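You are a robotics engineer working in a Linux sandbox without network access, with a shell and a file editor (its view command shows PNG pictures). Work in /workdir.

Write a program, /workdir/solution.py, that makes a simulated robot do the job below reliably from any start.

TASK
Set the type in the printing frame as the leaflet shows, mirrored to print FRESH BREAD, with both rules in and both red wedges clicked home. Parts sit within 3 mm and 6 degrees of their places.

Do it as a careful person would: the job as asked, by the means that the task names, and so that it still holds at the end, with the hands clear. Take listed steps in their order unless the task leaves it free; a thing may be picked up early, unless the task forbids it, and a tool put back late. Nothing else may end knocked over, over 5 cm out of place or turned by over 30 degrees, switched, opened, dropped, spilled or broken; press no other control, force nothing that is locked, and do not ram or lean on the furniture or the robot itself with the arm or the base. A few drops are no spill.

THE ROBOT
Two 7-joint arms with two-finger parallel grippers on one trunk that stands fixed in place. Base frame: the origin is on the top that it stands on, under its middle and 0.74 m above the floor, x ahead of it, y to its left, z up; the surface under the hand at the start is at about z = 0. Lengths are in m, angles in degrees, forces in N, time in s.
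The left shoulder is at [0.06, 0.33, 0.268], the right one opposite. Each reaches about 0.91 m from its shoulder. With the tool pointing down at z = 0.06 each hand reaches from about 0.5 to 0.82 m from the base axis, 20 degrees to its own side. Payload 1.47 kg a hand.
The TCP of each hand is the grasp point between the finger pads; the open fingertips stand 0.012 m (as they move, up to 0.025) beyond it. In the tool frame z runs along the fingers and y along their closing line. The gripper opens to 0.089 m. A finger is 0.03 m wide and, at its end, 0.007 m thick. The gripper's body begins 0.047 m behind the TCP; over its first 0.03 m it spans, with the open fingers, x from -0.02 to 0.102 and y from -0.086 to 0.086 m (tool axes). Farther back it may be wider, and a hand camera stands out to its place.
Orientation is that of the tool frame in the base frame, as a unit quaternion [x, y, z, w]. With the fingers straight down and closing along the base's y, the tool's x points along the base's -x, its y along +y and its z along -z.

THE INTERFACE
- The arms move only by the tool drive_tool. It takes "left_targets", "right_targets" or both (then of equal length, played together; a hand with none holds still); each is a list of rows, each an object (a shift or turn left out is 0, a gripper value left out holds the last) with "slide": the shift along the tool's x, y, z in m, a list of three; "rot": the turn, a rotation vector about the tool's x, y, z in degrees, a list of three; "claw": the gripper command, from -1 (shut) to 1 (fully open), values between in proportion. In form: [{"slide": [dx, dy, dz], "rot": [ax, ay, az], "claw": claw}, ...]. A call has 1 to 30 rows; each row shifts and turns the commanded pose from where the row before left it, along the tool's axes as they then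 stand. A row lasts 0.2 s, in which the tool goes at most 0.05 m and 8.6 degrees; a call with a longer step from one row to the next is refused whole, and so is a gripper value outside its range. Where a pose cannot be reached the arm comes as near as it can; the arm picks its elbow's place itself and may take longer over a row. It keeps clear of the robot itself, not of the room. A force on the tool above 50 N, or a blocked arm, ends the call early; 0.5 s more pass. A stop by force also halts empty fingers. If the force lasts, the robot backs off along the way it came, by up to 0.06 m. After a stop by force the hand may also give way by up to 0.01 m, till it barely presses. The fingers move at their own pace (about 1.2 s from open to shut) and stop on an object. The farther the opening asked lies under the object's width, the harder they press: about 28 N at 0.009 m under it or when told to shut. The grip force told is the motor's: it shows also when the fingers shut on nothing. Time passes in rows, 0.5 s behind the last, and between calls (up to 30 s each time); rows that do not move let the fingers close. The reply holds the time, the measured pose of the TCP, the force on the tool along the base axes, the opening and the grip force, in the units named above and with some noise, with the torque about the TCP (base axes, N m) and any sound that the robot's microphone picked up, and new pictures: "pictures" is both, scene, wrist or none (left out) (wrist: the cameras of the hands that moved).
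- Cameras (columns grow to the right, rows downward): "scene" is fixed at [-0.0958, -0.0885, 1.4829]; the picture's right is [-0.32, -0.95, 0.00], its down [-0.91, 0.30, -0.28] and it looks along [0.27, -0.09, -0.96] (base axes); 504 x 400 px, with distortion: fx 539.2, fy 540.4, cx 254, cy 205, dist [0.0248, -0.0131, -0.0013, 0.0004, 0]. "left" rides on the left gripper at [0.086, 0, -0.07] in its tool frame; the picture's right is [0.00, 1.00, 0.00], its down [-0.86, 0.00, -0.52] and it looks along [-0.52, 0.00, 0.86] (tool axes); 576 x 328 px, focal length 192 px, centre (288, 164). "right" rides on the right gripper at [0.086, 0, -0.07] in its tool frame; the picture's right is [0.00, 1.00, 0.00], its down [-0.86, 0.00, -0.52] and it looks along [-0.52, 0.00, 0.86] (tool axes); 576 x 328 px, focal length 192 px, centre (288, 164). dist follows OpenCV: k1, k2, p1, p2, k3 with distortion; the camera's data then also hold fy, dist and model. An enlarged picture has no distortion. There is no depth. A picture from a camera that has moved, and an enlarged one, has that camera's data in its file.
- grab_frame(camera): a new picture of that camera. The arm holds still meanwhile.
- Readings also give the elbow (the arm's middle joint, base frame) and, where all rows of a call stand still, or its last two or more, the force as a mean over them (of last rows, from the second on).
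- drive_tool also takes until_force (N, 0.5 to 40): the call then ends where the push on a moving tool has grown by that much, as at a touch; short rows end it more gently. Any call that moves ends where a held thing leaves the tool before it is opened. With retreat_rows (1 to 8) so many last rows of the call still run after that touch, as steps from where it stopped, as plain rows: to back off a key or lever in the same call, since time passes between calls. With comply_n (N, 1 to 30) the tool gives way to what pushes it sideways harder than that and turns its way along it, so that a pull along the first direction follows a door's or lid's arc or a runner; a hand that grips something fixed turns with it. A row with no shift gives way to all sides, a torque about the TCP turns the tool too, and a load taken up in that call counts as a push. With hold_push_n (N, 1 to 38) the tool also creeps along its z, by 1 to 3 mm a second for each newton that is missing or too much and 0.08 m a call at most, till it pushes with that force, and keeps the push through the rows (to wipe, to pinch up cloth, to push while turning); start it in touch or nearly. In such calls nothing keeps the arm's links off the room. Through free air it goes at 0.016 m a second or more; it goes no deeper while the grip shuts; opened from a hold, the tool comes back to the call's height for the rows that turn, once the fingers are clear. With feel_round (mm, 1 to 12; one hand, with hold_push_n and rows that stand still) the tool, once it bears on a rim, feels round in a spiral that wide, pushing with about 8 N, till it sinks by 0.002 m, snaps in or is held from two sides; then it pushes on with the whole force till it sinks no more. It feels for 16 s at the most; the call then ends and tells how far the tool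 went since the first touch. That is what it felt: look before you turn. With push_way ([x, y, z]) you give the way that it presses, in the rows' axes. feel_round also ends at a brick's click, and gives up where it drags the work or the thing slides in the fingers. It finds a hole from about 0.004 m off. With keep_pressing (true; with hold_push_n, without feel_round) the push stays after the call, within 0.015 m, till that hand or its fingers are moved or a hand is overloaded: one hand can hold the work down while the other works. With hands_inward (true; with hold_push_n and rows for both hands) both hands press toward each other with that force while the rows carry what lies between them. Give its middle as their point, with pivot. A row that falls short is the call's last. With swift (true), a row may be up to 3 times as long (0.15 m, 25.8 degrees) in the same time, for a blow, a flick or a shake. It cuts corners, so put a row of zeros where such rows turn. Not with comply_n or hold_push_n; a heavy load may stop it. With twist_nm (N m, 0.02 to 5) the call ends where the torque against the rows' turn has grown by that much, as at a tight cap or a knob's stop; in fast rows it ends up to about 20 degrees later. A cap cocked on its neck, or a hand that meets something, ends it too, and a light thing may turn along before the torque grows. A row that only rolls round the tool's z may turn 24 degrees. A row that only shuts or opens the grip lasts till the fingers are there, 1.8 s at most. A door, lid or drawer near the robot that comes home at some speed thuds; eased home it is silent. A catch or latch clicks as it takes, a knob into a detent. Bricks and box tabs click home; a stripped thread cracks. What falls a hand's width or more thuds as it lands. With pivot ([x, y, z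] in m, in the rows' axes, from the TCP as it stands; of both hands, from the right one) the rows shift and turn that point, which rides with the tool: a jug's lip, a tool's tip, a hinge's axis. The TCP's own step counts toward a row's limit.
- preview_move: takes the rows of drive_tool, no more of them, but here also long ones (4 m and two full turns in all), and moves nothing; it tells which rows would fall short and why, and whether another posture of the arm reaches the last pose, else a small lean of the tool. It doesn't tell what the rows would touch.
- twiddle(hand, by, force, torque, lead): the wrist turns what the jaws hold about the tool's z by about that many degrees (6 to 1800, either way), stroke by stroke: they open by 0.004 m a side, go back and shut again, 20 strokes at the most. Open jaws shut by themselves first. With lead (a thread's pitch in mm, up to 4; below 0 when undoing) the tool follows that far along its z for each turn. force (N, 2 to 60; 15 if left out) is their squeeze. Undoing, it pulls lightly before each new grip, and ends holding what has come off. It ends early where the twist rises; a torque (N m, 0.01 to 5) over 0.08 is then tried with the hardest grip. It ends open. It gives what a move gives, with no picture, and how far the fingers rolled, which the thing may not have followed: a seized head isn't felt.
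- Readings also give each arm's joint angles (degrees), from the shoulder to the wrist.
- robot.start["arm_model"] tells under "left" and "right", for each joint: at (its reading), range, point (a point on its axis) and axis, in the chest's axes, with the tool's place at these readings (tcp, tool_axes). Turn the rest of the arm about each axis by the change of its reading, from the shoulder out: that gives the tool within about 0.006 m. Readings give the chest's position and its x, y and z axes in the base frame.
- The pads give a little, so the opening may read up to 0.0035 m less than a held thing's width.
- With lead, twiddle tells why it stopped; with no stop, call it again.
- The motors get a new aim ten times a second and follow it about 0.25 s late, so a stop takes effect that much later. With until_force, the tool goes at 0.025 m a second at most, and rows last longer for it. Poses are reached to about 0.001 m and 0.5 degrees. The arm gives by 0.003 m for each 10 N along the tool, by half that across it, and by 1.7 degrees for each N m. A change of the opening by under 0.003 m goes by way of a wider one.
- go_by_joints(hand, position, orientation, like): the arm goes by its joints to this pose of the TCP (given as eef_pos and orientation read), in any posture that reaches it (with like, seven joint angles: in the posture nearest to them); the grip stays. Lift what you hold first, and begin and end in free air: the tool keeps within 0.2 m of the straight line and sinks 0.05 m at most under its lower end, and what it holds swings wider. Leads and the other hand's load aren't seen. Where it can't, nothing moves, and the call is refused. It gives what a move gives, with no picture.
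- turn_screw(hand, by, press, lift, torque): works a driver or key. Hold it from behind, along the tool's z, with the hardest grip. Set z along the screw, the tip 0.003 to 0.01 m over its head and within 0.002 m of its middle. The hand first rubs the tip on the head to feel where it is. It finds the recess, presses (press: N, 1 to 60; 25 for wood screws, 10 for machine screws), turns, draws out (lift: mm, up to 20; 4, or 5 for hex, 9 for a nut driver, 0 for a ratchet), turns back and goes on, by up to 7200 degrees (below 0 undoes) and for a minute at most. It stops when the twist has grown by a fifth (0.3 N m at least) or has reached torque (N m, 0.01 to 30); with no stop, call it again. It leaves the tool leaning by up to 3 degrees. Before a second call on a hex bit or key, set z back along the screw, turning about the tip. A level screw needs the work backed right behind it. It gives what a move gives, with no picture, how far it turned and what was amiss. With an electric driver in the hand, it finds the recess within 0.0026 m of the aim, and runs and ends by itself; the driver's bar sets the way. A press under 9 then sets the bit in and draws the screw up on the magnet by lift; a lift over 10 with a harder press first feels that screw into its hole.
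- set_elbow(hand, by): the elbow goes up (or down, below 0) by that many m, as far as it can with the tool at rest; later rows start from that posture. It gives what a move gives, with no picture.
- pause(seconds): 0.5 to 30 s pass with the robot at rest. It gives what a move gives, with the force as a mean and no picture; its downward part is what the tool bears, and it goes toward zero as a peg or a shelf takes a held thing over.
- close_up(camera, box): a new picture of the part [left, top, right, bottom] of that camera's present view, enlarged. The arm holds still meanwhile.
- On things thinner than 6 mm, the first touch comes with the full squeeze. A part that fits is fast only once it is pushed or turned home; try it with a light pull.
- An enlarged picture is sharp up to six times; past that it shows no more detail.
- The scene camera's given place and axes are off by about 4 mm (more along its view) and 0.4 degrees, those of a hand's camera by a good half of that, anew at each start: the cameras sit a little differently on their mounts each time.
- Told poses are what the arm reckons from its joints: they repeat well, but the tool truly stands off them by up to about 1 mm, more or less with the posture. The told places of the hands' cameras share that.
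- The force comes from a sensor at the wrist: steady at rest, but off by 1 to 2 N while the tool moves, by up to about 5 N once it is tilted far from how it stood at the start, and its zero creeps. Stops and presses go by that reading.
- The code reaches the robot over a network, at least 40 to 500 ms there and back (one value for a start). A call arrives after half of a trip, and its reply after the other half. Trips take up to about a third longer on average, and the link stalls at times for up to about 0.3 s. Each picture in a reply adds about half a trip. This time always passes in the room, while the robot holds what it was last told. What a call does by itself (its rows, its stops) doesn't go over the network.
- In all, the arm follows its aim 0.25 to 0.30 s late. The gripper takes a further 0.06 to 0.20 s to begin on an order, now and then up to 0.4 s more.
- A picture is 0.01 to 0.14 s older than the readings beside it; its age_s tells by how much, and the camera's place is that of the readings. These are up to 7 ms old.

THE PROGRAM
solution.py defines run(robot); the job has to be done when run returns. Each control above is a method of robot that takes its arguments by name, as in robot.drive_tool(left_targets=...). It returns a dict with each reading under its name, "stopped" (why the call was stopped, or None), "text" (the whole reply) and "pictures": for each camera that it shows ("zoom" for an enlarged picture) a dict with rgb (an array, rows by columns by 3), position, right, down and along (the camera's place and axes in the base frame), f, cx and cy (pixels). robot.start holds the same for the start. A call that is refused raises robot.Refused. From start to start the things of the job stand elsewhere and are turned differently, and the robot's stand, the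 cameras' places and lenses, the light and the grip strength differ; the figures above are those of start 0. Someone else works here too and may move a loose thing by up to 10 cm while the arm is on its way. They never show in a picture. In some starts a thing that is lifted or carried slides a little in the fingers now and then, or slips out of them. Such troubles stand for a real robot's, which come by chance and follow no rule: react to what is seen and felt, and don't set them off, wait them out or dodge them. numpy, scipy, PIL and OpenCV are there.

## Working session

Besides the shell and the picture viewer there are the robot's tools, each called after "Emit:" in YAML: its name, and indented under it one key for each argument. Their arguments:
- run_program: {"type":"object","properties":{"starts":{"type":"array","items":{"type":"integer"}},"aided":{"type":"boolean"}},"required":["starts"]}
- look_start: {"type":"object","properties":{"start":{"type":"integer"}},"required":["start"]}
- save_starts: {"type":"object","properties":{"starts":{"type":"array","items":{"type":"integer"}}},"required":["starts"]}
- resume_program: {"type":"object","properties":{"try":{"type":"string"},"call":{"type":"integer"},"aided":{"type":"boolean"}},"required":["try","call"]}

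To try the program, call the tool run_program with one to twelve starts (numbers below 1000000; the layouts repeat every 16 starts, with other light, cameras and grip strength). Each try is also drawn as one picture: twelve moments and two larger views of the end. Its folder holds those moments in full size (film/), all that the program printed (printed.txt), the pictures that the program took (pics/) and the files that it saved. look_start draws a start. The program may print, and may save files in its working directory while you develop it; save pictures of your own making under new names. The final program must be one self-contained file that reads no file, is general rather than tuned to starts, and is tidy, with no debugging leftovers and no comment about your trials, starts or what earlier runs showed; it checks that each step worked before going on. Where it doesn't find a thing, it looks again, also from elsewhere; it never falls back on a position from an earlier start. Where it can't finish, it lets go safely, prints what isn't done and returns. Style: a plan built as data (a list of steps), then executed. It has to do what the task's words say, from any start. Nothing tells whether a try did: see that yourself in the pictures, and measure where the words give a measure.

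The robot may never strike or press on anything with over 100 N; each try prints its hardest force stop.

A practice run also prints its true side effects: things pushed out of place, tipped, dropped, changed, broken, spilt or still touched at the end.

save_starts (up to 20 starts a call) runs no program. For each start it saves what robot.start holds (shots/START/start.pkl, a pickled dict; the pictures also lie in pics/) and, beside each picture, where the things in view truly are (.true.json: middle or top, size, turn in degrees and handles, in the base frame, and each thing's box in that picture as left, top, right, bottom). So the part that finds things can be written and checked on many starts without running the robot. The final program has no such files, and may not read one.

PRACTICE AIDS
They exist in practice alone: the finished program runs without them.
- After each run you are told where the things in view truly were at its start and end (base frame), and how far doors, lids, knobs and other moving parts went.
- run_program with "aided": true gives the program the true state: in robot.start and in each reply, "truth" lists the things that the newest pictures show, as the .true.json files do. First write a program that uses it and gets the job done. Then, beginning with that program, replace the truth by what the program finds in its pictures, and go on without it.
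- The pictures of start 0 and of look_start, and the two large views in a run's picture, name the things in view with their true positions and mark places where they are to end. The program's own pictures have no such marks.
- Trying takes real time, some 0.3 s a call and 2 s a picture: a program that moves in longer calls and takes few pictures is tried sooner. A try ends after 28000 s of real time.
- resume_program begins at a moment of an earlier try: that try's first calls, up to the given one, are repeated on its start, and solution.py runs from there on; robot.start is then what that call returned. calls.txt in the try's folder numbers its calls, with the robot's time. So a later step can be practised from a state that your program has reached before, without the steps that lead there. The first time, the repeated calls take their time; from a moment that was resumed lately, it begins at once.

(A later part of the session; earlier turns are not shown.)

Emit:
run_program:
  starts: [106,107,108,109,110,111]

```text
start 106: the program ran to its end; ended at 834 s after 648 calls; force stops 0; side effects: none; picture: runs/021_start106/film.png
truly, at the start (base frame, m): letter f block middle [0.521, 0.026, 0.012], turned 112.0 degrees; letter r block middle [0.424, -0.158, 0.016], turned 16.0 degrees; letter e block middle [0.456, -0.039, 0.012], turned -73.0 degrees; letter s block middle [0.478, 0.091, 0.012], turned -59.0 degrees; letter h block middle [0.103, -0.154, 0.012], turned 138.0 degrees; letter b block middle [0.425, -0.428, 0.012], turned 68.0 degrees; letter r block middle [0.299, -0.401, 0.012], turned -53.0 degrees; letter e block middle [0.455, 0.527, 0.016], turned 108.0 degrees; letter a block middle [0.468, 0.199, 0.012],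 turned 128.0 degrees; letter d block middle [0.176, 0.301, 0.012], turned 23.0 degrees; line rule middle [0.336, 0.284, 0.012], turned -11.0 degrees; line rule middle [0.293, -0.069, 0.012], turned 9.0 degrees; locking wedge middle [0.272, -0.176, 0.015], turned 58.0 degrees; locking wedge middle [0.272, 0.429, 0.015], turned -160.0 degrees; letter p block middle [0.355, -0.153, 0.016], turned -173.0 degrees; type tray middle [0.355, -0.225, 0.006], turned -90.0 degrees
truly, at the end (base frame, m): letter f block middle [0.337, 0.031, 0.02], turned -90.0 degrees; letter r block middle [0.337, 0.061, 0.02], turned -90.0 degrees; letter e block middle [0.282, 0.09, 0.02], turned -90.0 degrees; letter s block middle [0.337, 0.12, 0.02], turned -90.0 degrees; letter h block middle [0.337, 0.15, 0.02], turned -90.0 degrees; letter b block middle [0.282, 0.029, 0.02], turned -90.0 degrees; letter r block middle [0.282, 0.06, 0.02], turned -90.0 degrees; letter e block middle [0.337, 0.091, 0.02], turned -90.0 degrees; letter a block middle [0.283, 0.122, 0.02], turned -90.0 degrees; letter d block middle [0.283, 0.154, 0.02], turned -90.0 degrees; line rule middle [0.24, 0.094, 0.02], turned -90.0 degrees; line rule middle [0.38, 0.095, 0.02], turned 90.0 degrees; locking wedge middle [0.337, 0.176, 0.019], turned 90.0 degrees; locking wedge middle [0.283, 0.181, 0.019], turned 90.0 degrees; letter o block middle [0.286, 0.525, 0.016], turned -83.0 degrees; type tray middle [0.372, 0.463, 0.006], turned -83.0 degrees
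Trouble with the E in the far row: the E slipped out of the fingers.
Trouble with the S in the far row: the S slipped out of the fingers.
Trouble with the S in the far row: the left hand was stopped on its way.
FRESH BREAD is set and locked.

start 107: the program ran to its end; ended at 780 s after 582 calls; force stops 0; side effects: none; picture: runs/021_start107/film.png
truly, at the start (base frame, m): letter f block middle [0.308, -0.737, 0.012], turned -39.0 degrees; letter r block middle [0.534, -0.452, 0.012], turned -135.0 degrees; letter e block middle [0.436, -0.462, 0.012], turned -46.0 degrees; letter s block middle [0.445, 0.169, 0.016], turned -170.0 degrees; letter b block middle [0.219, -0.639, 0.016], turned -35.0 degrees; letter r block middle [0.162, -0.496, 0.016], turned -100.0 degrees; letter e block middle [0.294, 0.079, 0.016], turned 14.0 degrees; letter d block middle [0.413, 0.108, 0.016], turned 21.0 degrees; line rule middle [0.344, -0.055, 0.012], turned 1.0 degrees; line rule middle [0.341, -0.363, 0.012], turned -6.0 degrees; locking wedge middle [0.28, -0.504, 0.015], turned -173.0 degrees; locking wedge middle [0.392, 0.293, 0.015], turned 69.0 degrees; letter k block middle [0.353, 0.107, 0.016], turned -70.0 degrees; leaflet middle [0.629, -0.175, 0.133], turned -94.0 degrees; type tray middle [0.33, 0.175, 0.006], turned -72.0 degrees; type tray middle [0.224, -0.551, 0.006], turned -97.0 degrees
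truly, at the end (base frame, m): letter f block middle [0.337, -0.269, 0.02], turned -90.0 degrees; letter r block middle [0.283, -0.24, 0.02], turned -90.0 degrees; letter e block middle [0.337, -0.209, 0.02], turned -90.0 degrees; letter s block middle [0.337, -0.18, 0.02], turned -90.0 degrees; letter h block middle [0.338, -0.15, 0.02], turned -90.0 degrees; letter b block middle [0.283, -0.271, 0.02], turned -90.0 degrees; letter r block middle [0.337, -0.239, 0.02], turned -90.0 degrees; letter e block middle [0.283, -0.21, 0.02], turned -90.0 degrees; letter a block middle [0.283, -0.178, 0.02], turned -90.0 degrees; letter d block middle [0.283, -0.146, 0.02], turned -90.0 degrees; line rule middle [0.24, -0.205, 0.02], turned 90.0 degrees; line rule middle [0.38, -0.207, 0.02], turned 90.0 degrees; locking wedge middle [0.283, -0.119, 0.019], turned -90.0 degrees; locking wedge middle [0.337, -0.124, 0.019], turned -88.0 degrees; type tray middle [0.224, -0.551, 0.006], turned -97.0 degrees; letter p block middle [0.233, -0.479, 0.016], turned 179.0 degrees
Trouble with the wedge in the far row: the wedge slipped out of the fingers.
FRESH BREAD is set and locked.

start 108: the program ran to its end; ended at 648 s after 548 calls; force stops 0; side effects: none; picture: runs/021_start108/film.png
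truly, at the start (base frame, m): letter f block middle [0.451, -0.003, 0.012], turned -53.0 degrees; letter r block middle [0.163, -0.038, 0.012], turned -117.0 degrees; letter e block middle [0.489, -0.152, 0.012], turned 21.0 degrees; letter s block middle [0.158, 0.242, 0.012], turned -74.0 degrees; letter b block middle [0.358, -0.516, 0.012], turned -119.0 degrees; letter r block middle [0.296, -0.227, 0.016], turned -56.0 degrees; letter e block middle [0.24, 0.37, 0.012], turned -147.0 degrees; letter a block middle [0.464, 0.277, 0.016], turned 169.0 degrees; letter d block middle [0.449, 0.129, 0.012], turned -66.0 degrees; line rule middle [0.307, 0.145, 0.012], turned 5.0 degrees; line rule middle [0.372, -0.148, 0.012], turned 12.0 degrees; locking wedge middle [0.372, -0.346, 0.015], turned 81.0 degrees; locking wedge middle [0.137, 0.156, 0.011], turned -86.0 degrees; letter k block middle [0.387, 0.268, 0.016], turned -93.0 degrees; leaflet middle [0.633, -0.021, 0.133], turned -90.0 degrees; type tray middle [0.394, 0.34, 0.006], turned -95.0 degrees
truly, at the end (base frame, m): letter f block middle [0.337, -0.069, 0.02], turned -90.0 degrees; letter r block middle [0.284, -0.04, 0.02], turned -90.0 degrees; letter e block middle [0.337, -0.009, 0.02], turned -90.0 degrees; letter s block middle [0.337, 0.02, 0.02], turned -89.0 degrees; letter h block middle [0.337, 0.05, 0.02], turned -89.0 degrees; letter b block middle [0.284, -0.071, 0.02], turned -90.0 degrees; letter r block middle [0.337, -0.039, 0.02], turned -90.0 degrees; letter e block middle [0.283, -0.009, 0.02], turned -90.0 degrees; letter a block middle [0.283, 0.022, 0.02], turned -90.0 degrees; letter d block middle [0.283, 0.054, 0.02], turned -90.0 degrees; line rule middle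 [0.24, -0.005, 0.02], turned -90.0 degrees; line rule middle [0.381, -0.006, 0.02], turned 90.0 degrees; locking wedge middle [0.283, 0.081, 0.019], turned 90.0 degrees; locking wedge middle [0.337, 0.076, 0.019], turned -88.0 degrees; letter o block middle [0.323, 0.418, 0.016], turned -95.0 degrees; type tray middle [0.394, 0.34, 0.006], turned -95.0 degrees
Trouble with the wedge in the near row: the fingers missed the wedge.
FRESH BREAD is set and locked.

start 109: the program ran to its end; ended at 450 s after 806 calls; force stops 0; side effects: ty r1 is still touched; picture: runs/021_start109/film.png
truly, at the start (base frame, m): letter f block middle [0.51, -0.353, 0.012], turned -55.0 degrees; letter r block middle [0.114, -0.482, 0.012], turned 87.0 degrees; letter e block middle [0.436, -0.081, 0.012], turned 154.0 degrees; letter s block middle [0.6, 0.204, 0.012], turned 177.0 degrees; letter h block middle [0.29, -0.34, 0.016], turned 55.0 degrees; letter b block middle [0.384, -0.421, 0.016], turned 97.0 degrees; letter r block middle [0.201, -0.376, 0.012], turned -91.0 degrees; letter e block middle [0.11, 0.149, 0.012], turned -120.0 degrees; letter a block middle [0.458, 0.309, 0.016], turned 170.0 degrees; letter d block middle [0.457, 0.202, 0.016], turned 79.0 degrees; line rule middle [0.46, 0.025, 0.012], turned -26.0 degrees; line rule middle [0.406, -0.262, 0.012], turned 163.0 degrees; locking wedge middle [0.14, -0.236, 0.011], turned -101.0 degrees; locking wedge middle [0.179, -0.07, 0.011], turned 170.0 degrees; leaflet middle [0.65, -0.115, 0.133], turned -90.0 degrees; letter p block middle [0.355, -0.353, 0.016], turned -173.0 degrees
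truly, at the end (base frame, m): letter f block middle [0.337, -0.169, 0.02], turned -90.0 degrees; letter r block middle [0.336, -0.139, 0.02], turned -90.0 degrees; letter e block middle [0.336, -0.109, 0.02], turned -90.0 degrees; letter s block middle [0.337, -0.079, 0.02], turned -90.0 degrees; letter h block middle [0.337, -0.049, 0.02], turned -90.0 degrees; letter b block middle [0.282, -0.171, 0.02], turned -90.0 degrees; letter r block middle [0.268, 0.631, 0.299], turned 55.0 degrees; letter e block middle [0.11, 0.149, 0.012], turned -120.0 degrees; letter a block middle [0.458, 0.309, 0.016], turned 170.0 degrees; letter d block middle [0.457, 0.202, 0.016], turned 79.0 degrees; line rule middle [0.46, 0.025, 0.012], turned -26.0 degrees; line rule middle [0.406, -0.262, 0.012], turned 163.0 degrees; locking wedge middle [0.14, -0.236, 0.011], turned -101.0 degrees; locking wedge middle [0.179, -0.07, 0.011], turned 170.0 degrees; type tray middle [0.355, -0.425, 0.006], turned -90.0 degrees; letter p block middle [0.355, -0.353, 0.016], turned -173.0 degrees
Trouble with the R in the near row: the left hand finds no clear way.
Trouble with the R in the near row: the left hand finds no clear way.
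Trouble with the R in the near row: the left hand finds no clear way.
Trouble with the R in the near row: the left hand finds no clear way.
Trouble with the R in the near row: the left hand finds no clear way.
Trouble with the R in the near row: the left hand finds no clear way.
Trouble with the R in the near row: the left hand finds no clear way.
Trouble with the R in the near row: the left hand finds no clear way.
Trouble with the R in the near row: the left hand finds no clear way.
Trouble with the R in the near row: the left hand finds no clear way.
Trouble with the R in the near row: the left hand finds no clear way.
Trouble with the R in the near row: the left hand finds no clear way.
Trouble with the R in the near row: the left hand finds no clear way.
Cannot set the R in the near row: the left hand finds no clear way.
Not done: set the R in the near row; set the E in the near row; set the A in the near row; set the D in the near row; set the wedge in the far row; set the wedge in the near row; set the rule in the far slot; set the rule in the near slot; check the whole frame; take the hands away.

start 110: the program ran to its end; ended at 993 s after 656 calls; force stops 0; side effects: none; picture: runs/021_start110/film.png
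truly, at the start (base frame, m): letter f block middle [0.463, -0.139, 0.012], turned 151.0 degrees; letter r block middle [0.224, -0.623, 0.012], turned -96.0 degrees; letter e block middle [0.165, -0.097, 0.012], turned -108.0 degrees; letter s block middle [0.471, 0.285, 0.016], turned 63.0 degrees; letter h block middle [0.405, -0.439, 0.016], turned -159.0 degrees; letter b block middle [0.521, -0.317, 0.012], turned -88.0 degrees; letter r block middle [0.304, -0.506, 0.016], turned -81.0 degrees; letter e block middle [0.504, 0.015, 0.012], turned 96.0 degrees; letter a block middle [0.298, 0.272, 0.016], turned 125.0 degrees; letter d block middle [0.386, 0.313, 0.016], turned -178.0 degrees; line rule middle [0.422, -0.006, 0.012], turned 112.0 degrees; line rule middle [0.461, -0.257, 0.012], turned -169.0 degrees; locking wedge middle [0.25, -0.511, 0.015], turned -44.0 degrees; locking wedge middle [0.141, 0.172, 0.011], turned 38.0 degrees; leaflet middle [0.657, -0.099, 0.133], turned -89.0 degrees; letter k block middle [0.366, 0.194, 0.016], turned -99.0 degrees
truly, at the end (base frame, m): letter f block middle [0.337, -0.169, 0.02], turned -90.0 degrees; letter r block middle [0.338, -0.14, 0.02], turned -90.0 degrees; letter e block middle [0.337, -0.109, 0.02], turned -90.0 degrees; letter s block middle [0.337, -0.08, 0.02], turned -90.0 degrees; letter h block middle [0.337, -0.05, 0.02], turned -90.0 degrees; letter b block middle [0.284, -0.171, 0.02], turned -90.0 degrees; letter r block middle [0.283, -0.14, 0.02], turned -90.0 degrees; letter e block middle [0.283, -0.11, 0.02], turned -90.0 degrees; letter a block middle [0.284, -0.079, 0.02], turned -90.0 degrees; letter d block middle [0.282, -0.047, 0.02], turned -90.0 degrees; line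 rule middle [0.241, -0.107, 0.02], turned 90.0 degrees; line rule middle [0.379, -0.105, 0.02], turned -90.0 degrees; locking wedge middle [0.283, -0.019, 0.019], turned 90.0 degrees; locking wedge middle [0.337, -0.024, 0.019], turned 90.0 degrees; type tray middle [0.355, -0.425, 0.006], turned -90.0 degrees; letter o block middle [0.318, 0.35, 0.016], turned -101.0 degrees
Trouble with the wedge in the near row: the fingers missed the wedge.
Trouble with the rule in the near slot: the rule lies otherwise than it did.
FRESH BREAD is set and locked.

start 111: the program ran to its end; ended at 1028 s after 753 calls; force stops 0; side effects: none; picture: runs/021_start111/film.png
truly, at the start (base frame, m): letter f block middle [0.081, -0.541, 0.012], turned 84.0 degrees; letter r block middle [0.405, -0.244, 0.012], turned 103.0 degrees; letter e block middle [0.313, -0.608, 0.012], turned -73.0 degrees; letter s block middle [0.415, -0.014, 0.012], turned -87.0 degrees; letter h block middle [0.006, -0.435, 0.012], turned 50.0 degrees; letter b block middle [0.203, -0.619, 0.012], turned 28.0 degrees; letter r block middle [0.425, -0.339, 0.015], turned 86.0 degrees; letter e block middle [0.338, 0.301, 0.016], turned -139.0 degrees; letter a block middle [0.216, 0.413, 0.012], turned 103.0 degrees; letter d block middle [0.038, 0.093, 0.012], turned 107.0 degrees; line rule middle [0.044, -0.16, 0.012], turned -74.0 degrees; line rule middle [0.379, -0.124, 0.012], turned -56.0 degrees; locking wedge middle [0.308, -0.508, 0.015], turned 81.0 degrees; locking wedge middle [0.417, 0.211, 0.011], turned -173.0 degrees; leaflet middle [0.561, -0.096, 0.133], turned -91.0 degrees; letter k block middle [0.255, 0.153, 0.016], turned -88.0 degrees
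truly, at the end (base frame, m): letter f block middle [0.237, -0.169, 0.02], turned -90.0 degrees; letter r block middle [0.238, -0.14, 0.02], turned -90.0 degrees; letter e block middle [0.238, -0.109, 0.02], turned -90.0 degrees; letter s block middle [0.237, -0.08, 0.02], turned -90.0 degrees; letter h block middle [0.237, -0.049, 0.02], turned -90.0 degrees; letter b block middle [0.182, -0.171, 0.02], turned -90.0 degrees; letter r block middle [0.183, -0.14, 0.02], turned -90.0 degrees; letter e block middle [0.183, -0.11, 0.02], turned -90.0 degrees; letter a block middle [0.183, -0.078, 0.02], turned -90.0 degrees; letter d block middle [0.183, -0.046, 0.02], turned -90.0 degrees; line rule middle [0.044, -0.16, 0.012], turned -74.0 degrees; line rule middle [0.379, -0.124, 0.012], turned -56.0 degrees; locking wedge middle [0.237, -0.024, 0.019], turned -90.0 degrees; locking wedge middle [0.502, 0.194, 0.011], turned -173.0 degrees; type tray middle [0.255, -0.425, 0.006], turned -90.0 degrees; letter p block middle [0.255, -0.353, 0.016], turned -173.0 degrees
Trouble with the H in the far row: the fingers missed the H.
Trouble with the H in the far row: the fingers missed the H.
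Trouble with the H in the far row: the fingers missed the H.
Trouble with the H in the far row: the fingers missed the H.
Trouble with the H in the far row: the fingers missed the H.
Trouble with the R in the near row: the R slipped out of the fingers.
Trouble with the wedge in the far row: the fingers missed the wedge.
Trouble with the wedge in the near row: the left hand was stopped on its way.
Trouble with the wedge in the near row: the left hand was stopped on its way.
Trouble with the wedge in the near row: the left hand was stopped on its way.
Trouble with the wedge in the near row: the left hand was stopped on its way.
Trouble with the wedge in the near row: the left hand was stopped on its way.
Trouble with the wedge in the near row: the left hand was stopped on its way.
Trouble with the wedge in the near row: the left hand was stopped on its way.
Trouble with the wedge in the near row: the left hand was stopped on its way.
Trouble with the wedge in the near row: the left hand was stopped on its way.
Trouble with the wedge in the near row: the left hand was stopped on its way.
Trouble with the wedge in the near row: the left hand was stopped on its way.
Trouble with the wedge in the near row: the left hand was stopped on its way.
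Trouble with the wedge in the near row: the left hand was stopped on its way.
Trouble with the wedge in the near row: the left hand was stopped on its way.
Cannot set the wedge in the near row: the left hand was stopped on its way.
Not done: set the wedge in the near row; set the rule in the far slot; set the rule in the near slot; check the whole frame; take the hands away.
```

```bash
cd /workdir/runs; cut -c1-260 021_start109/log.txt | awk '/set_part \(the R in the near/{p=1} p' | head -24; echo; echo ==== 111; cut -c1-260 021_start111/log.txt | awk '/set_part \(the H in/{p=1} /set_part \(the B in/{p=0} p' | grep -v -e 'identify' -e sight_ | head -40;  cut -c1-260 021_start111/log.txt | awk '/set_part \(the wedge in the far/{p=1} p' | grep -v -e sight_ | head -50
```

```text
> set_part (the R in the near row) t=322 cpu=26 sw [18, 12]
> find_parts (None) t=322 cpu=26 sw [18, 12]
> pick (Move(3.7 right Hold(kind='R', face='foot', turn=270, pitch=-12, slant=0, depth=0.007, slide=0.0) <0.2009 -0.3774 -0.0014 y-90.6 t0.0> <0.2300 -0.2700 0.0000 y-90.0 t0.0>)) t=322 cpu=27 sw [18, 12]
  < identify (right, type, [ 0.2  -0.38 -0.  ]) -> Part(R <0.2004 -0.3751 0.0001 y-90.3 t0.2>)
    drive 7 {'until_force': 6} <0.2058 -0.3752 0.0376 y179.3 t168.0> F [-0.1, 0.2, 0.3] w 0.0428  
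> put_down (right, <0.2300 -0.2700 0.0000 y-90.0 t0.0>) t=334 cpu=27 sw [18, 59]
    drive 15 {'until_force': 4} <0.2353 -0.2705 0.0375 y179.8 t167.9> F [0.1, -0.2, 1.3] w 0.0316 row 14 (right hand): TOUCH 
> find_parts (None) t=343 cpu=27 sw [18, 58]
    straighten right [26.2, -68.4, -45.1, 132.5, -53.6, 93.3, 46.6] -> [-79.2, -37.4, 18.4, 137.0, 14.7, 64.9, -13.0] 2.8s None
> pick (Move(1.6 left Hold(kind='R', face='foot', turn=180, pitch=0, slant=0, depth=0.007, slide=0.0) <0.2300 -0.2700 0.0000 y-90.0 t0.0> <0.2827 -0.1394 0.0080 y-89.8 t0.0>)) t=350 cpu=27 sw [18, 18]
  < identify (left, type, [ 0.23 -0.27  0.  ]) -> Part(R <0.2307 -0.2694 0.0001 y-90.3 t0.3>)
    drive 4 {} <0.2306 -0.2693 0.0781 y90.2 t179.9> F [0.5, 0.6, 0.8] w 0.0467  ['left hand out of reach, approached as far as the arm can: row 2 (row 2: the arm would meet the other arm; short by 0.005 m and 0.0 degrees)']
    drive 7 {'until_force': 6} <0.2304 -0.2689 0.0368 y89.7 t179.9> F [0.3, 0.2, 0.4] w 0.0467  
    drive 4 {} <0.2302 -0.2685 0.0400 y89.7 t179.9> F [0.8, 0.3, 0.3] w 0.036  ['left hand out of reach, approached as far as the arm can: row 1 (row 1: the arm would meet the other arm; short by 0.006 m and 0.0 degrees)']
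> insert (left, the R in the near row) t=370 cpu=27 sw [48, 18]
    unreachable left [-74.13   0.62   0.04 -16.2 ] -> [-64.59   0.52   0.08 -25.23   0.     0.    -0.  ]
## Trouble with the R in the near row: the left hand finds no clear way.
    drive 5 {} <0.2302 -0.2686 0.0400 y89.7 t179.9> F [0.8, 0.2, 0.2] w 0.036  ['left hand out of reach, approached as far as the arm can: row 1 (row 1: the arm would meet the other arm; short by 0.007 m and 0.0 degrees)']
> put_down (left, <0.2300 -0.2700 0.0000 y90.0 t0.0>) t=373 cpu=29 sw [48, 18]
    unreachable left [-74.13   0.62   0.04 -16.2 ] -> [-74.2    0.62   0.08 164.2    0.     0.    -0.  ]
## Trouble with the R in the near row: the left hand finds no clear way.
    drive 5 {} <0.2303 -0.2686 0.0400 y89.7 t179.9> F [0.8, 0.3, 0.6] w 0.036  ['left hand out of reach, approached as far as the arm can: row 1 (row 1: the arm would meet the other arm; short by 0.007 m and 0.0 degrees)']
> put_down (left, <0.2300 -0.2700 0.0000 y90.0 t0.0>) t=378 cpu=31 sw [48, 18]
## Trouble with the R in the near row: the left hand finds no clear way.

==== 111
> set_part (the H in the far row) t=319 cpu=23 sw [68, 19]
> find_parts (None) t=326 cpu=23 sw [15, 19]
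    unreachable right [-54.75   0.36   0.32  -0.2 ] -> [-119.4     0.12    0.04  -10.45   -0.    -12.      0.  ]
> pick (Move(4.8 right Hold(kind='H', face='foot', turn=0, pitch=-12, slant=0, depth=0.007, slide=0.0) <0.0032 -0.4333 -0.0017 y50.2 t0.0> <0.2367 -0.0490 0.0080 y-89.9 t0.0>)) t=326 cpu=23 sw [15, 19]
    drive 3 {} <-0.0067 -0.4458 0.0794 y50.4 t167.9> F [-0.1, -0.4, 0.3] w 0.0474  ["right hand out of reach, approached as far as the arm can: row 1 (row 1: the arm would meet the robot's body; short by 0.008 m and 0.0 degrees)"]
    drive 5 {} <-0.0072 -0.4460 0.0796 y50.3 t167.9> F [-0.5, -0.5, 0.2] w 0.0474  ["right hand out of reach, approached as far as the arm can: row 1 (row 1: the arm would meet the robot's body; short by 0.004 m and 0.0 degrees)"]
    drive 5 {} <-0.0072 -0.4460 0.0796 y50.3 t167.9> F [-0.5, -0.4, 0.3] w 0.0474  ["right hand out of reach, approached as far as the arm can: row 1 (row 1: the arm would meet the robot's body; short by 0.004 m and 0.0 degrees)"]
    drive 5 {} <-0.0072 -0.4460 0.0796 y50.3 t167.9> F [-0.4, -0.5, 0.3] w 0.0474  ["right hand out of reach, approached as far as the arm can: row 1 (row 1: the arm would meet the robot's body; short by 0.004 m and 0.0 degrees)"]
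    drive 15 {'until_force': 6} <-0.0072 -0.4460 0.0796 y50.3 t167.9> F [-0.2, -0.4, 0.4] w 0.0474  
## Trouble with the H in the far row: the fingers missed the H.
> find_parts ([ 0.   -0.43 -0.  ]) t=343 cpu=23 sw [15, 24]
    unreachable right [-50.     0.36   0.32  -0.23] -> [-119.37    0.12    0.03  -10.47    0.    -12.     -0.  ]
> pick (Move(7.6 right Hold(kind='H', face='foot', turn=0, pitch=-24, slant=0, depth=0.007, slide=0.0) <0.0033 -0.4333 -0.0022 y50.2 t0.0> <0.2300 -0.4200 0.0000 y45.0 t0.0>)) t=379 cpu=33 sw [15, 35]
    drive 7 {'until_force': 6} <-0.0014 -0.4422 0.0374 y50.2 t156.3> F [-0.2, -0.3, -0.2] w 0.0474  
> put_down (right, <0.2300 -0.4200 0.0000 y45.0 t0.0>) t=404 cpu=33 sw [15, 21]
    drive 15 {'until_force': 4} <0.2221 -0.4286 0.0418 y44.7 t156.2> F [0.1, -0.5, 0.6] w 0.0359 row 11 (right hand): TOUCH 
    straighten right [25.5, -68.1, -45.1, 133.0, -53.5, 92.7, 46.5] -> [-79.9, -38.0, 19.0, 137.6, 15.4, 64.4, -13.5] 3.1s None
> find_parts (None) t=424 cpu=33 sw [15, 19]
> pick (Move(1.7 right Hold(kind='H', face='foot', turn=0, pitch=0, slant=0, depth=0.007, slide=0.0) <0.2300 -0.4200 0.0000 y45.0 t0.0> <0.2367 -0.0490 0.0080 y-89.9 t0.0>)) t=424 cpu=33 sw [15, 19]
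    drive 3 {} <0.2287 -0.4212 0.0799 y45.0 t179.9> F [0.3, 0.0, 0.3] w 0.0474  ["right hand out of reach, approached as far as the arm can: row 1 (row 1: the arm would meet the robot's body; short by 0.004 m and 0.0 degrees)"]
    drive 4 {} <0.2288 -0.4213 0.0801 y44.9 t180.0> F [0.3, 0.0, 0.2] w 0.0474  ["right hand out of reach, approached as far as the arm can: row 1 (row 1: the arm would meet the robot's body; short by 0.003 m and 0.0 degrees)"]
    drive 4 {} <0.2288 -0.4212 0.0800 y44.9 t180.0> F [0.3, 0.1, 0.4] w 0.0474  ["right hand out of reach, approached as far as the arm can: row 1 (row 1: the arm would meet the robot's body; short by 0.004 m and 0.0 degrees)"]
    drive 4 {} <0.2288 -0.4212 0.0800 y44.9 t180.0> F [0.2, 0.0, 0.3] w 0.0474  ["right hand out of reach, approached as far as the arm can: row 1 (row 1: the arm would meet the robot's body; short by 0.004 m and 0.0 degrees)"]
    drive 14 {'until_force': 6} <0.2288 -0.4212 0.0800 y44.9 t180.0> F [0.4, -0.1, 0.1] w 0.0474  
## Trouble with the H in the far row: the fingers missed the H.
> find_parts ([ 0.23 -0.42  0.  ]) t=440 cpu=34 sw [15, 24]
> pick (Move(1.7 right Hold(kind='H', face='foot', turn=0, pitch=0, slant=0, depth=0.007, slide=0.0) <0.2293 -0.4203 0.0037 y45.0 t0.0> <0.2367 -0.0490 0.0080 y-89.9 t0.0>)) t=446 cpu=34 sw [15, 8]
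    drive 3 {} <0.2279 -0.4212 0.0806 y45.0 t179.7> F [0.2, 0.3, 0.4] w 0.0466  ["right hand out of reach, approached as far as the arm can: row 1 (row 1: the arm would meet the robot's body; short by 0.005 m and 0.0 degrees)"]
    drive 4 {} <0.2280 -0.4213 0.0808 y45.2 t179.8> F [0.3, 0.4, 0.4] w 0.0466  ["right hand out of reach, approached as far as the arm can: row 1 (row 1: the arm would meet the robot's body; short by 0.004 m and 0.0 degrees)"]
    drive 4 {} <0.2280 -0.4212 0.0808 y45.2 t179.7> F [0.2, 0.3, 0.5] w 0.0466  ["right hand out of reach, approached as far as the arm can: row 1 (row 1: the arm would meet the robot's body; short by 0.004 m and 0.0 degrees)"]
    drive 4 {} <0.2280 -0.4212 0.0808 y45.2 t179.7> F [0.0, 0.3, 0.3] w 0.0466  ["right hand out of reach, approached as far as the arm can: row 1 (row 1: the arm would meet the robot's body; short by 0.004 m and 0.0 degrees)"]
    drive 14 {'until_force': 6} <0.2280 -0.4212 0.0808 y45.2 t179.7> F [0.1, 0.4, 0.4] w 0.0466  
## Trouble with the H in the far row: the fingers missed the H.
> find_parts ([ 0.23 -0.42  0.  ]) t=466 cpu=35 sw [15, 24]
> pick (Move(1.7 right Hold(kind='H', face='foot', turn=0, pitch=0, slant=0, depth=0.007, slide=0.0) <0.2297 -0.4203 0.0036 y45.0 t0.0> <0.2367 -0.0490 0.0080 y-89.9 t0.0>)) t=472 cpu=35 sw [15, 7]
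    drive 3 {} <0.2287 -0.4213 0.0817 y44.8 t179.7> F [-0.1, 0.0, 0.4] w 0.0466  ["right hand out of reach, approached as far as the arm can: row 1 (row 1: the arm would meet the robot's body; short by 0.006 m and 0.0 degrees)"]
    drive 5 {} <0.2288 -0.4217 0.0807 y44.8 t179.8> F [-0.1, 0.5, 0.4] w 0.0466  ["right hand out of reach, approached as far as the arm can: row 2 (row 2: the arm would meet the robot's body; short by 0.003 m and 0.0 degrees)"]
    drive 4 {} <0.2288 -0.4217 0.0808 y44.8 t179.8> F [-0.1, 0.3, 0.3] w 0.0466  ["right hand out of reach, approached as far as the arm can: row 1 (row 1: the arm would meet the robot's body; short by 0.004 m and 0.0 degrees)"]
    drive 4 {} <0.2288 -0.4217 0.0808 y44.8 t179.8> F [0.0, 0.3, 0.2] w 0.0466  ["right hand out of reach, approached as far as the arm can: row 1 (row 1: the arm would meet the robot's body; short by 0.004 m and 0.0 degrees)"]
    drive 14 {'until_force': 6} <0.2288 -0.4217 0.0808 y44.8 t179.8> F [-0.3, 0.3, 0.2] w 0.0466  
> set_part (the wedge in the far row) t=866 cpu=50 sw [86, 9]
    straighten left [37.5, -78.6, -43.9, 131.2, -60.8, 105.0, 53.2] -> [-79.5, -37.8, 18.6, 137.3, 15.1, 64.8, -13.2] 3.4s None
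> find_parts (None) t=876 cpu=50 sw [19, 9]
> pick (Move(0.1 left Hold(kind='wedge', face='foot', turn=180, pitch=0, slant=0, depth=0.007, slide=0.0) <0.4167 0.2117 -0.0003 y6.8 t0.0> <0.2367 -0.0233 0.0080 y-89.9 t0.0>)) t=876 cpu=51 sw [19, 9]
  < identify (left, wedge, [ 0.42  0.21 -0.  ]) -> Part(wedge <0.4171 0.2122 0.0002 y-172.6 t0.2>)
    drive 6 {'until_force': 6} <0.4108 0.2119 0.0383 y-172.2 t179.5> F [-0.4, -0.1, -0.2] w 0.0474  
## Trouble with the wedge in the far row: the fingers missed the wedge.
> find_parts ([ 0.42  0.21 -0.  ]) t=897 cpu=51 sw [16, 9]
> examine (wedge, [0.5 0.2 0. ]) t=903 cpu=51 sw [64, 9]
    fallen wedge [213, 214, 215, 216] 0.990 left side <0.5022 0.1945 0.0015 y-172.4 t1.6> | left side 0.991 t4, left side 0.990 t4, left side 0.990 t2, foot 0.990 t1, foot 0.990 t1, foot 0.989 t2, foot 0.989 t2
> pick (Move(0.2 right Hold(kind='wedge', face='foot', turn=0, pitch=0, slant=0, depth=0.007, slide=0.0) <0.3072 -0.5089 0.0017 y81.7 t0.0> <0.2367 -0.0233 0.0080 y-89.9 t0.0>)) t=931 cpu=56 sw [25, 9]
  < identify (right, wedge, [ 0.31 -0.51  0.  ]) -> Part(wedge <0.3076 -0.5070 0.0040 y-98.4 t0.3>)
    drive 6 {'until_force': 6} <0.3070 -0.5132 0.0420 y81.3 t179.9> F [0.6, 0.1, -0.2] w 0.0474  
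> insert (right, the wedge in the far row) t=943 cpu=56 sw [25, 8]
    drive 4 {'until_force': 6} <0.2361 -0.0166 0.0623 y-89.7 t179.5> F [0.3, -0.4, -0.4] w 0.0359  
    settle [ 0.16  0.31 -0.12] [-0.19  0.09 -0.17] 1.1s
    drive 10 {'until_force': 8} <0.2368 -0.0169 0.0506 y-89.7 t179.5> F [-0.2, 0.6, -0.3] w 0.0359  
    drive 7 {'until_force': 4} <0.2364 -0.0180 0.0463 y-89.7 t179.8> F [-0.6, -1.6, -1.0] w 0.0359 row 6 (right hand): TOUCH ['heard: snap']
  < insert  -> Part(wedge <0.2363 -0.0247 0.0073 y-89.7 t0.3>)
    fit shows_seated wedge pic 221 [-1.36  0.26  0.91] [-0.06 -0.16  0.04] sup 1.00
  < sits_well (right, the wedge in the far row) -> True
> set_part (the wedge in the near row) t=966 cpu=56 sw [25, 36]
> find_parts (None) t=966 cpu=56 sw [25, 36]
> pick (Move(12.2 left Hold(kind='wedge', face='left side', turn=0, pitch=-30, slant=0, depth=0.007, slide=0.0) <0.4920 0.1931 0.0114 y-172.4 t90.0> <0.2900 0.0600 0.0000 y45.0 t0.0>)) t=973 cpu=57 sw [25, 10]
    drive 17 {} <0.5284 0.2251 0.0877 y-170.2 t151.5> F [-0.4, 0.3, -0.8] w 0.0462 row 17 (left hand): the arm was blocked (hand on something outside) ['the left wrist leant on something, up to 47 N', 'hardest press of base, trunk or arm so far: 47 N', 'stops 
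## Trouble with the wedge in the near row: the left hand was stopped on its way.
> find_parts (None) t=980 cpu=57 sw [4, 10]
> pick (Move(12.2 left Hold(kind='wedge', face='left side', turn=0, pitch=-30, slant=0, depth=0.007, slide=0.0) <0.4920 0.1931 0.0114 y-172.4 t90.0> <0.2900 0.0600 0.0000 y45.0 t0.0>)) t=980 cpu=57 sw [4, 10]
    drive 1 {} <0.5284 0.2251 0.0877 y-170.2 t151.5> F [-0.4, 0.2, -0.9] w 0.0462  ['hardest press of base, trunk or arm so far: 47 N', 'stops so far: 1']
    drive 1 {} <0.5357 0.2081 0.0819 y-171.8 t150.4> F [-0.5, -0.2, -0.6] w 0.0462 row 1 (left hand): the arm was blocked (hand on something outside) ['the left wrist leant on something, up to 51 N', 'hardest press of base, trunk or arm so far: 51 N', 'stops s
## Trouble with the wedge in the near row: the left hand was stopped on its way.
> find_parts (None) t=984 cpu=57 sw [3, 10]
> pick (Move(12.2 left Hold(kind='wedge', face='left side', turn=0, pitch=-30, slant=0, depth=0.007, slide=0.0) <0.4920 0.1931 0.0114 y-172.4 t90.0> <0.2900 0.0600 0.0000 y45.0 t0.0>)) t=984 cpu=57 sw [3, 10]
    drive 1 {} <0.5357 0.2085 0.0819 y-171.7 t150.4> F [-0.5, 0.1, -0.6] w 0.0462  ['hardest press of base, trunk or arm so far: 51 N', 'stops so far: 2']
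    drive 1 {} <0.5352 0.2081 0.0826 y-171.7 t150.1> F [-0.4, 0.2, -0.7] w 0.0462 row 1 (left hand): the arm was blocked (hand on something outside) ['the left wrist leant on something, up to 48 N', 'hardest press of base, trunk or arm so far: 51 N', 'stops so
## Trouble with the wedge in the near row: the left hand was stopped on its way.
> find_parts (None) t=987 cpu=57 sw [3, 10]
> pick (Move(12.2 left Hold(kind='wedge', face='left side', turn=0, pitch=-30, slant=0, depth=0.007, slide=0.0) <0.4920 0.1931 0.0114 y-172.4 t90.0> <0.2900 0.0600 0.0000 y45.0 t0.0>)) t=987 cpu=58 sw [3, 10]
    drive 1 {} <0.5352 0.2081 0.0827 y-171.7 t150.1> F [-0.4, 0.1, -0.7] w 0.0462  ['the left wrist leant on something, up to 6 N', 'hardest press of base, trunk or arm so far: 51 N', 'stops so far: 3']
    drive 1 {} <0.5348 0.2082 0.0829 y-171.7 t150.0> F [-0.5, 0.1, -0.8] w 0.0462 row 1 (left hand): the arm was blocked (hand on something outside) ['the left wrist leant on something, up to 58 N', 'hardest press of base, trunk or arm so far: 54 N', 'stops so
## Trouble with the wedge in the near row: the left hand was stopped on its way.
> find_parts (None) t=991 cpu=58 sw [3, 10]
> pick (Move(12.2 left Hold(kind='wedge', face='left side', turn=0, pitch=-30, slant=0, depth=0.007, slide=0.0) <0.4920 0.1931 0.0114 y-172.4 t90.0> <0.2900 0.0600 0.0000 y45.0 t0.0>)) t=991 cpu=58 sw [3, 10]
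    drive 1 {} <0.5348 0.2082 0.0829 y-171.6 t150.2> F [-0.4, 0.1, -0.8] w 0.0462  ['the left wrist leant on something, up to 10 N', 'hardest press of base, trunk or arm so far: 54 N', 'stops so far: 4']
    drive 1 {} <0.5348 0.2081 0.0829 y-171.6 t150.1> F [-0.4, 0.2, -0.8] w 0.0462 row 1 (left hand): the arm was blocked (hand on something outside) ['the left wrist leant on something, up to 49 N', 'hardest press of base, trunk or arm so far: 54 N', 'stops so
## Trouble with the wedge in the near row: the left hand was stopped on its way.
> find_parts (None) t=994 cpu=58 sw [3, 10]
> pick (Move(12.2 left Hold(kind='wedge', face='left side', turn=0, pitch=-30, slant=0, depth=0.007, slide=0.0) <0.4920 0.1931 0.0114 y-172.4 t90.0> <0.2900 0.0600 0.0000 y45.0 t0.0>)) t=994 cpu=58 sw [3, 10]
    drive 1 {} <0.5349 0.2081 0.0829 y-171.6 t150.1> F [-0.5, 0.2, -0.7] w 0.0462  ['the left wrist leant on something, up to 8 N', 'hardest press of base, trunk or arm so far: 54 N', 'stops so far: 5']
    drive 1 {} <0.5348 0.2081 0.0829 y-171.5 t150.0> F [-0.3, 0.2, -0.8] w 0.0462 row 1 (left hand): the arm was blocked (hand on something outside) ['the left wrist leant on something, up to 50 N', 'hardest press of base, trunk or arm so far: 54 N', 'stops so
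```

```bash
cd /workdir/runs; for r in 106 108 110; do echo == $r; grep -B7 -A3 -e 'stopped on its' -e 'missed' -e otherwise 021_start$r/log.txt | cut -c1-260; done
```

```text
== 106
> pick (Move(0.2 left Hold(kind='S', face='foot', turn=180, pitch=0, slant=0, depth=0.007, slide=0.0) <0.4787 0.0909 -0.0011 y-59.2 t0.0> <0.3368 0.1199 0.0080 y-90.0 t0.0>)) t=313 cpu=27 sw [54, 20]
  < identify (left, type, [ 0.48  0.09 -0.  ]) -> Part(S <0.4781 0.0910 -0.0001 y-59.4 t0.4>)
    drive 7 {'until_force': 6} <0.4777 0.0923 0.0366 y120.4 t179.7> F [-0.2, -1.0, 0.8] w 0.0467  
> insert (left, the S in the far row) t=323 cpu=27 sw [44, 20]
## Trouble with the S in the far row: the S slipped out of the fingers.
> find_parts ([0.34 0.12 0.08]) t=326 cpu=27 sw [55, 20]
    drive 20 {} <0.3369 0.1212 0.0762 y90.2 t179.5> F [0.0, -0.4, 0.3] w 0.0 row 1 (left hand): the held thing left the tool 
## Trouble with the S in the far row: the left hand was stopped on its way.
> find_parts (None) t=327 cpu=28 sw [55, 20]
  < identify (left, type, [0.4  0.1  0.01]) -> Part(S <0.3971 0.1024 0.0177 y-77.0 t0.4>)
> pick (Move(0.2 right Hold(kind='S', face='foot', turn=0, pitch=0, slant=0, depth=0.007, slide=0.0) <0.3971 0.1024 0.0177 y-77.0 t0.0> <0.3368 0.1199 0.0080 y-90.0 t0.0>)) t=337 cpu=28 sw [10, 20]
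== 108
  < sits_well (left, the wedge in the far row) -> True
> set_part (the wedge in the near row) t=502 cpu=28 sw [78, 16]
    straighten left [13.2, -57.8, -43.1, 134.5, -44.8, 82.3, 39.4] -> [-80.1, -38.3, 19.3, 137.8, 15.4, 64.4, -13.1] 2.7s None
> find_parts (None) t=510 cpu=28 sw [19, 16]
> pick (Move(1.9 right Hold(kind='wedge', face='foot', turn=0, pitch=0, slant=0, depth=0.007, slide=0.0) <0.3637 -0.3460 -0.0048 y-100.6 t12.6> <0.2822 0.0792 0.0080 y-90.1 t0.0>)) t=510 cpu=28 sw [19, 16]
    sketch wedge [144] {'height': 0.0005} 0.938 foot <0.3650 -0.3504 -0.0039 y-104.3 t11.7>
    drive 7 {'until_force': 6} <0.3733 -0.3471 0.0337 y-104.6 t168.2> F [0.2, 0.2, -0.2] w 0.0468  
## Trouble with the wedge in the near row: the fingers missed the wedge.
> find_parts ([ 0.36 -0.35 -0.  ]) t=524 cpu=28 sw [19, 25]
  < identify (right, type, [ 0.31 -0.19  0.  ]) -> None
  < identify (right, type, [ 0.31 -0.19  0.  ]) -> None
== 110
  < sits_well (left, the wedge in the far row) -> True
> set_part (the wedge in the near row) t=766 cpu=42 sw [89, 19]
    straighten left [34.6, -76.5, -44.4, 131.9, -59.5, 102.0, 51.7] -> [-79.7, -38.0, 18.9, 137.6, 15.2, 64.4, -13.4] 3.3s None
> find_parts (None) t=777 cpu=42 sw [19, 19]
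> pick (Move(2.2 right Hold(kind='wedge', face='foot', turn=0, pitch=0, slant=0, depth=0.007, slide=0.0) <0.2436 -0.5029 -0.0055 y137.4 t17.4> <0.2827 -0.0197 0.0080 y-90.0 t0.0>)) t=777 cpu=42 sw [19, 19]
    sketch wedge [187] {'height': 0.0005} 0.840 foot <0.2407 -0.5042 -0.0039 y138.2 t15.7>
    drive 7 {'until_force': 6} <0.2550 -0.5149 0.0361 y138.1 t164.2> F [-0.2, 0.7, 1.5] w 0.0468 row 7 (right hand): TOUCH 
## Trouble with the wedge in the near row: the fingers missed the wedge.
> find_parts ([ 0.24 -0.5  -0.01]) t=788 cpu=42 sw [19, 35]
  < identify (right, type, [ 0.34 -0.35  0.  ]) -> Part(P <0.3557 -0.3525 0.0032 y-173.2 t0.6>)
> examine (wedge, [ 0.25 -0.51  0.  ]) t=792 cpu=43 sw [19, 19]
--
  < insert  -> Part(rule <0.3800 -0.1052 0.0088 y-90.0 t0.1>)
    fit sight_frame frame pic 202 [ 0.61 -0.39  0.17] [-0.05 -0.03 -0.03] sup 0.56
    fit shows_seated rule pic 203 [ 0.07 -0.44  1.16] [-0.05  0.52  0.05] sup 1.00
  < sits_well (right, the rule in the far slot) -> True
> set_part (the rule in the near slot) t=891 cpu=49 sw [19, 75]
> find_parts (None) t=898 cpu=49 sw [19, 22]
> pick (Move(3.7 left Hold(kind='rule', face='foot', turn=180, pitch=0, slant=-28, depth=0.007, slide=0.0) <0.4217 -0.0064 -0.0008 y-67.9 t0.0> <0.2300 0.0600 0.0000 y-0.0 t0.0>)) t=898 cpu=51 sw [19, 22]
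## Trouble with the rule in the near slot: the rule lies otherwise than it did.
> find_parts (None) t=909 cpu=51 sw [48, 22]
> pick (Move(2.0 left Hold(kind='rule', face='foot', turn=180, pitch=0, slant=-15, depth=0.007, slide=0.009) <0.4198 -0.0071 -0.0015 y-67.9 t0.0> <0.2300 0.0600 0.0000 y-0.0 t0.0>)) t=909 cpu=54 sw [48, 22]
    drive 7 {'until_force': 6} <0.4309 -0.0126 0.0330 y112.2 t165.1> F [-0.3, -0.2, 0.0] w 0.0228  
```

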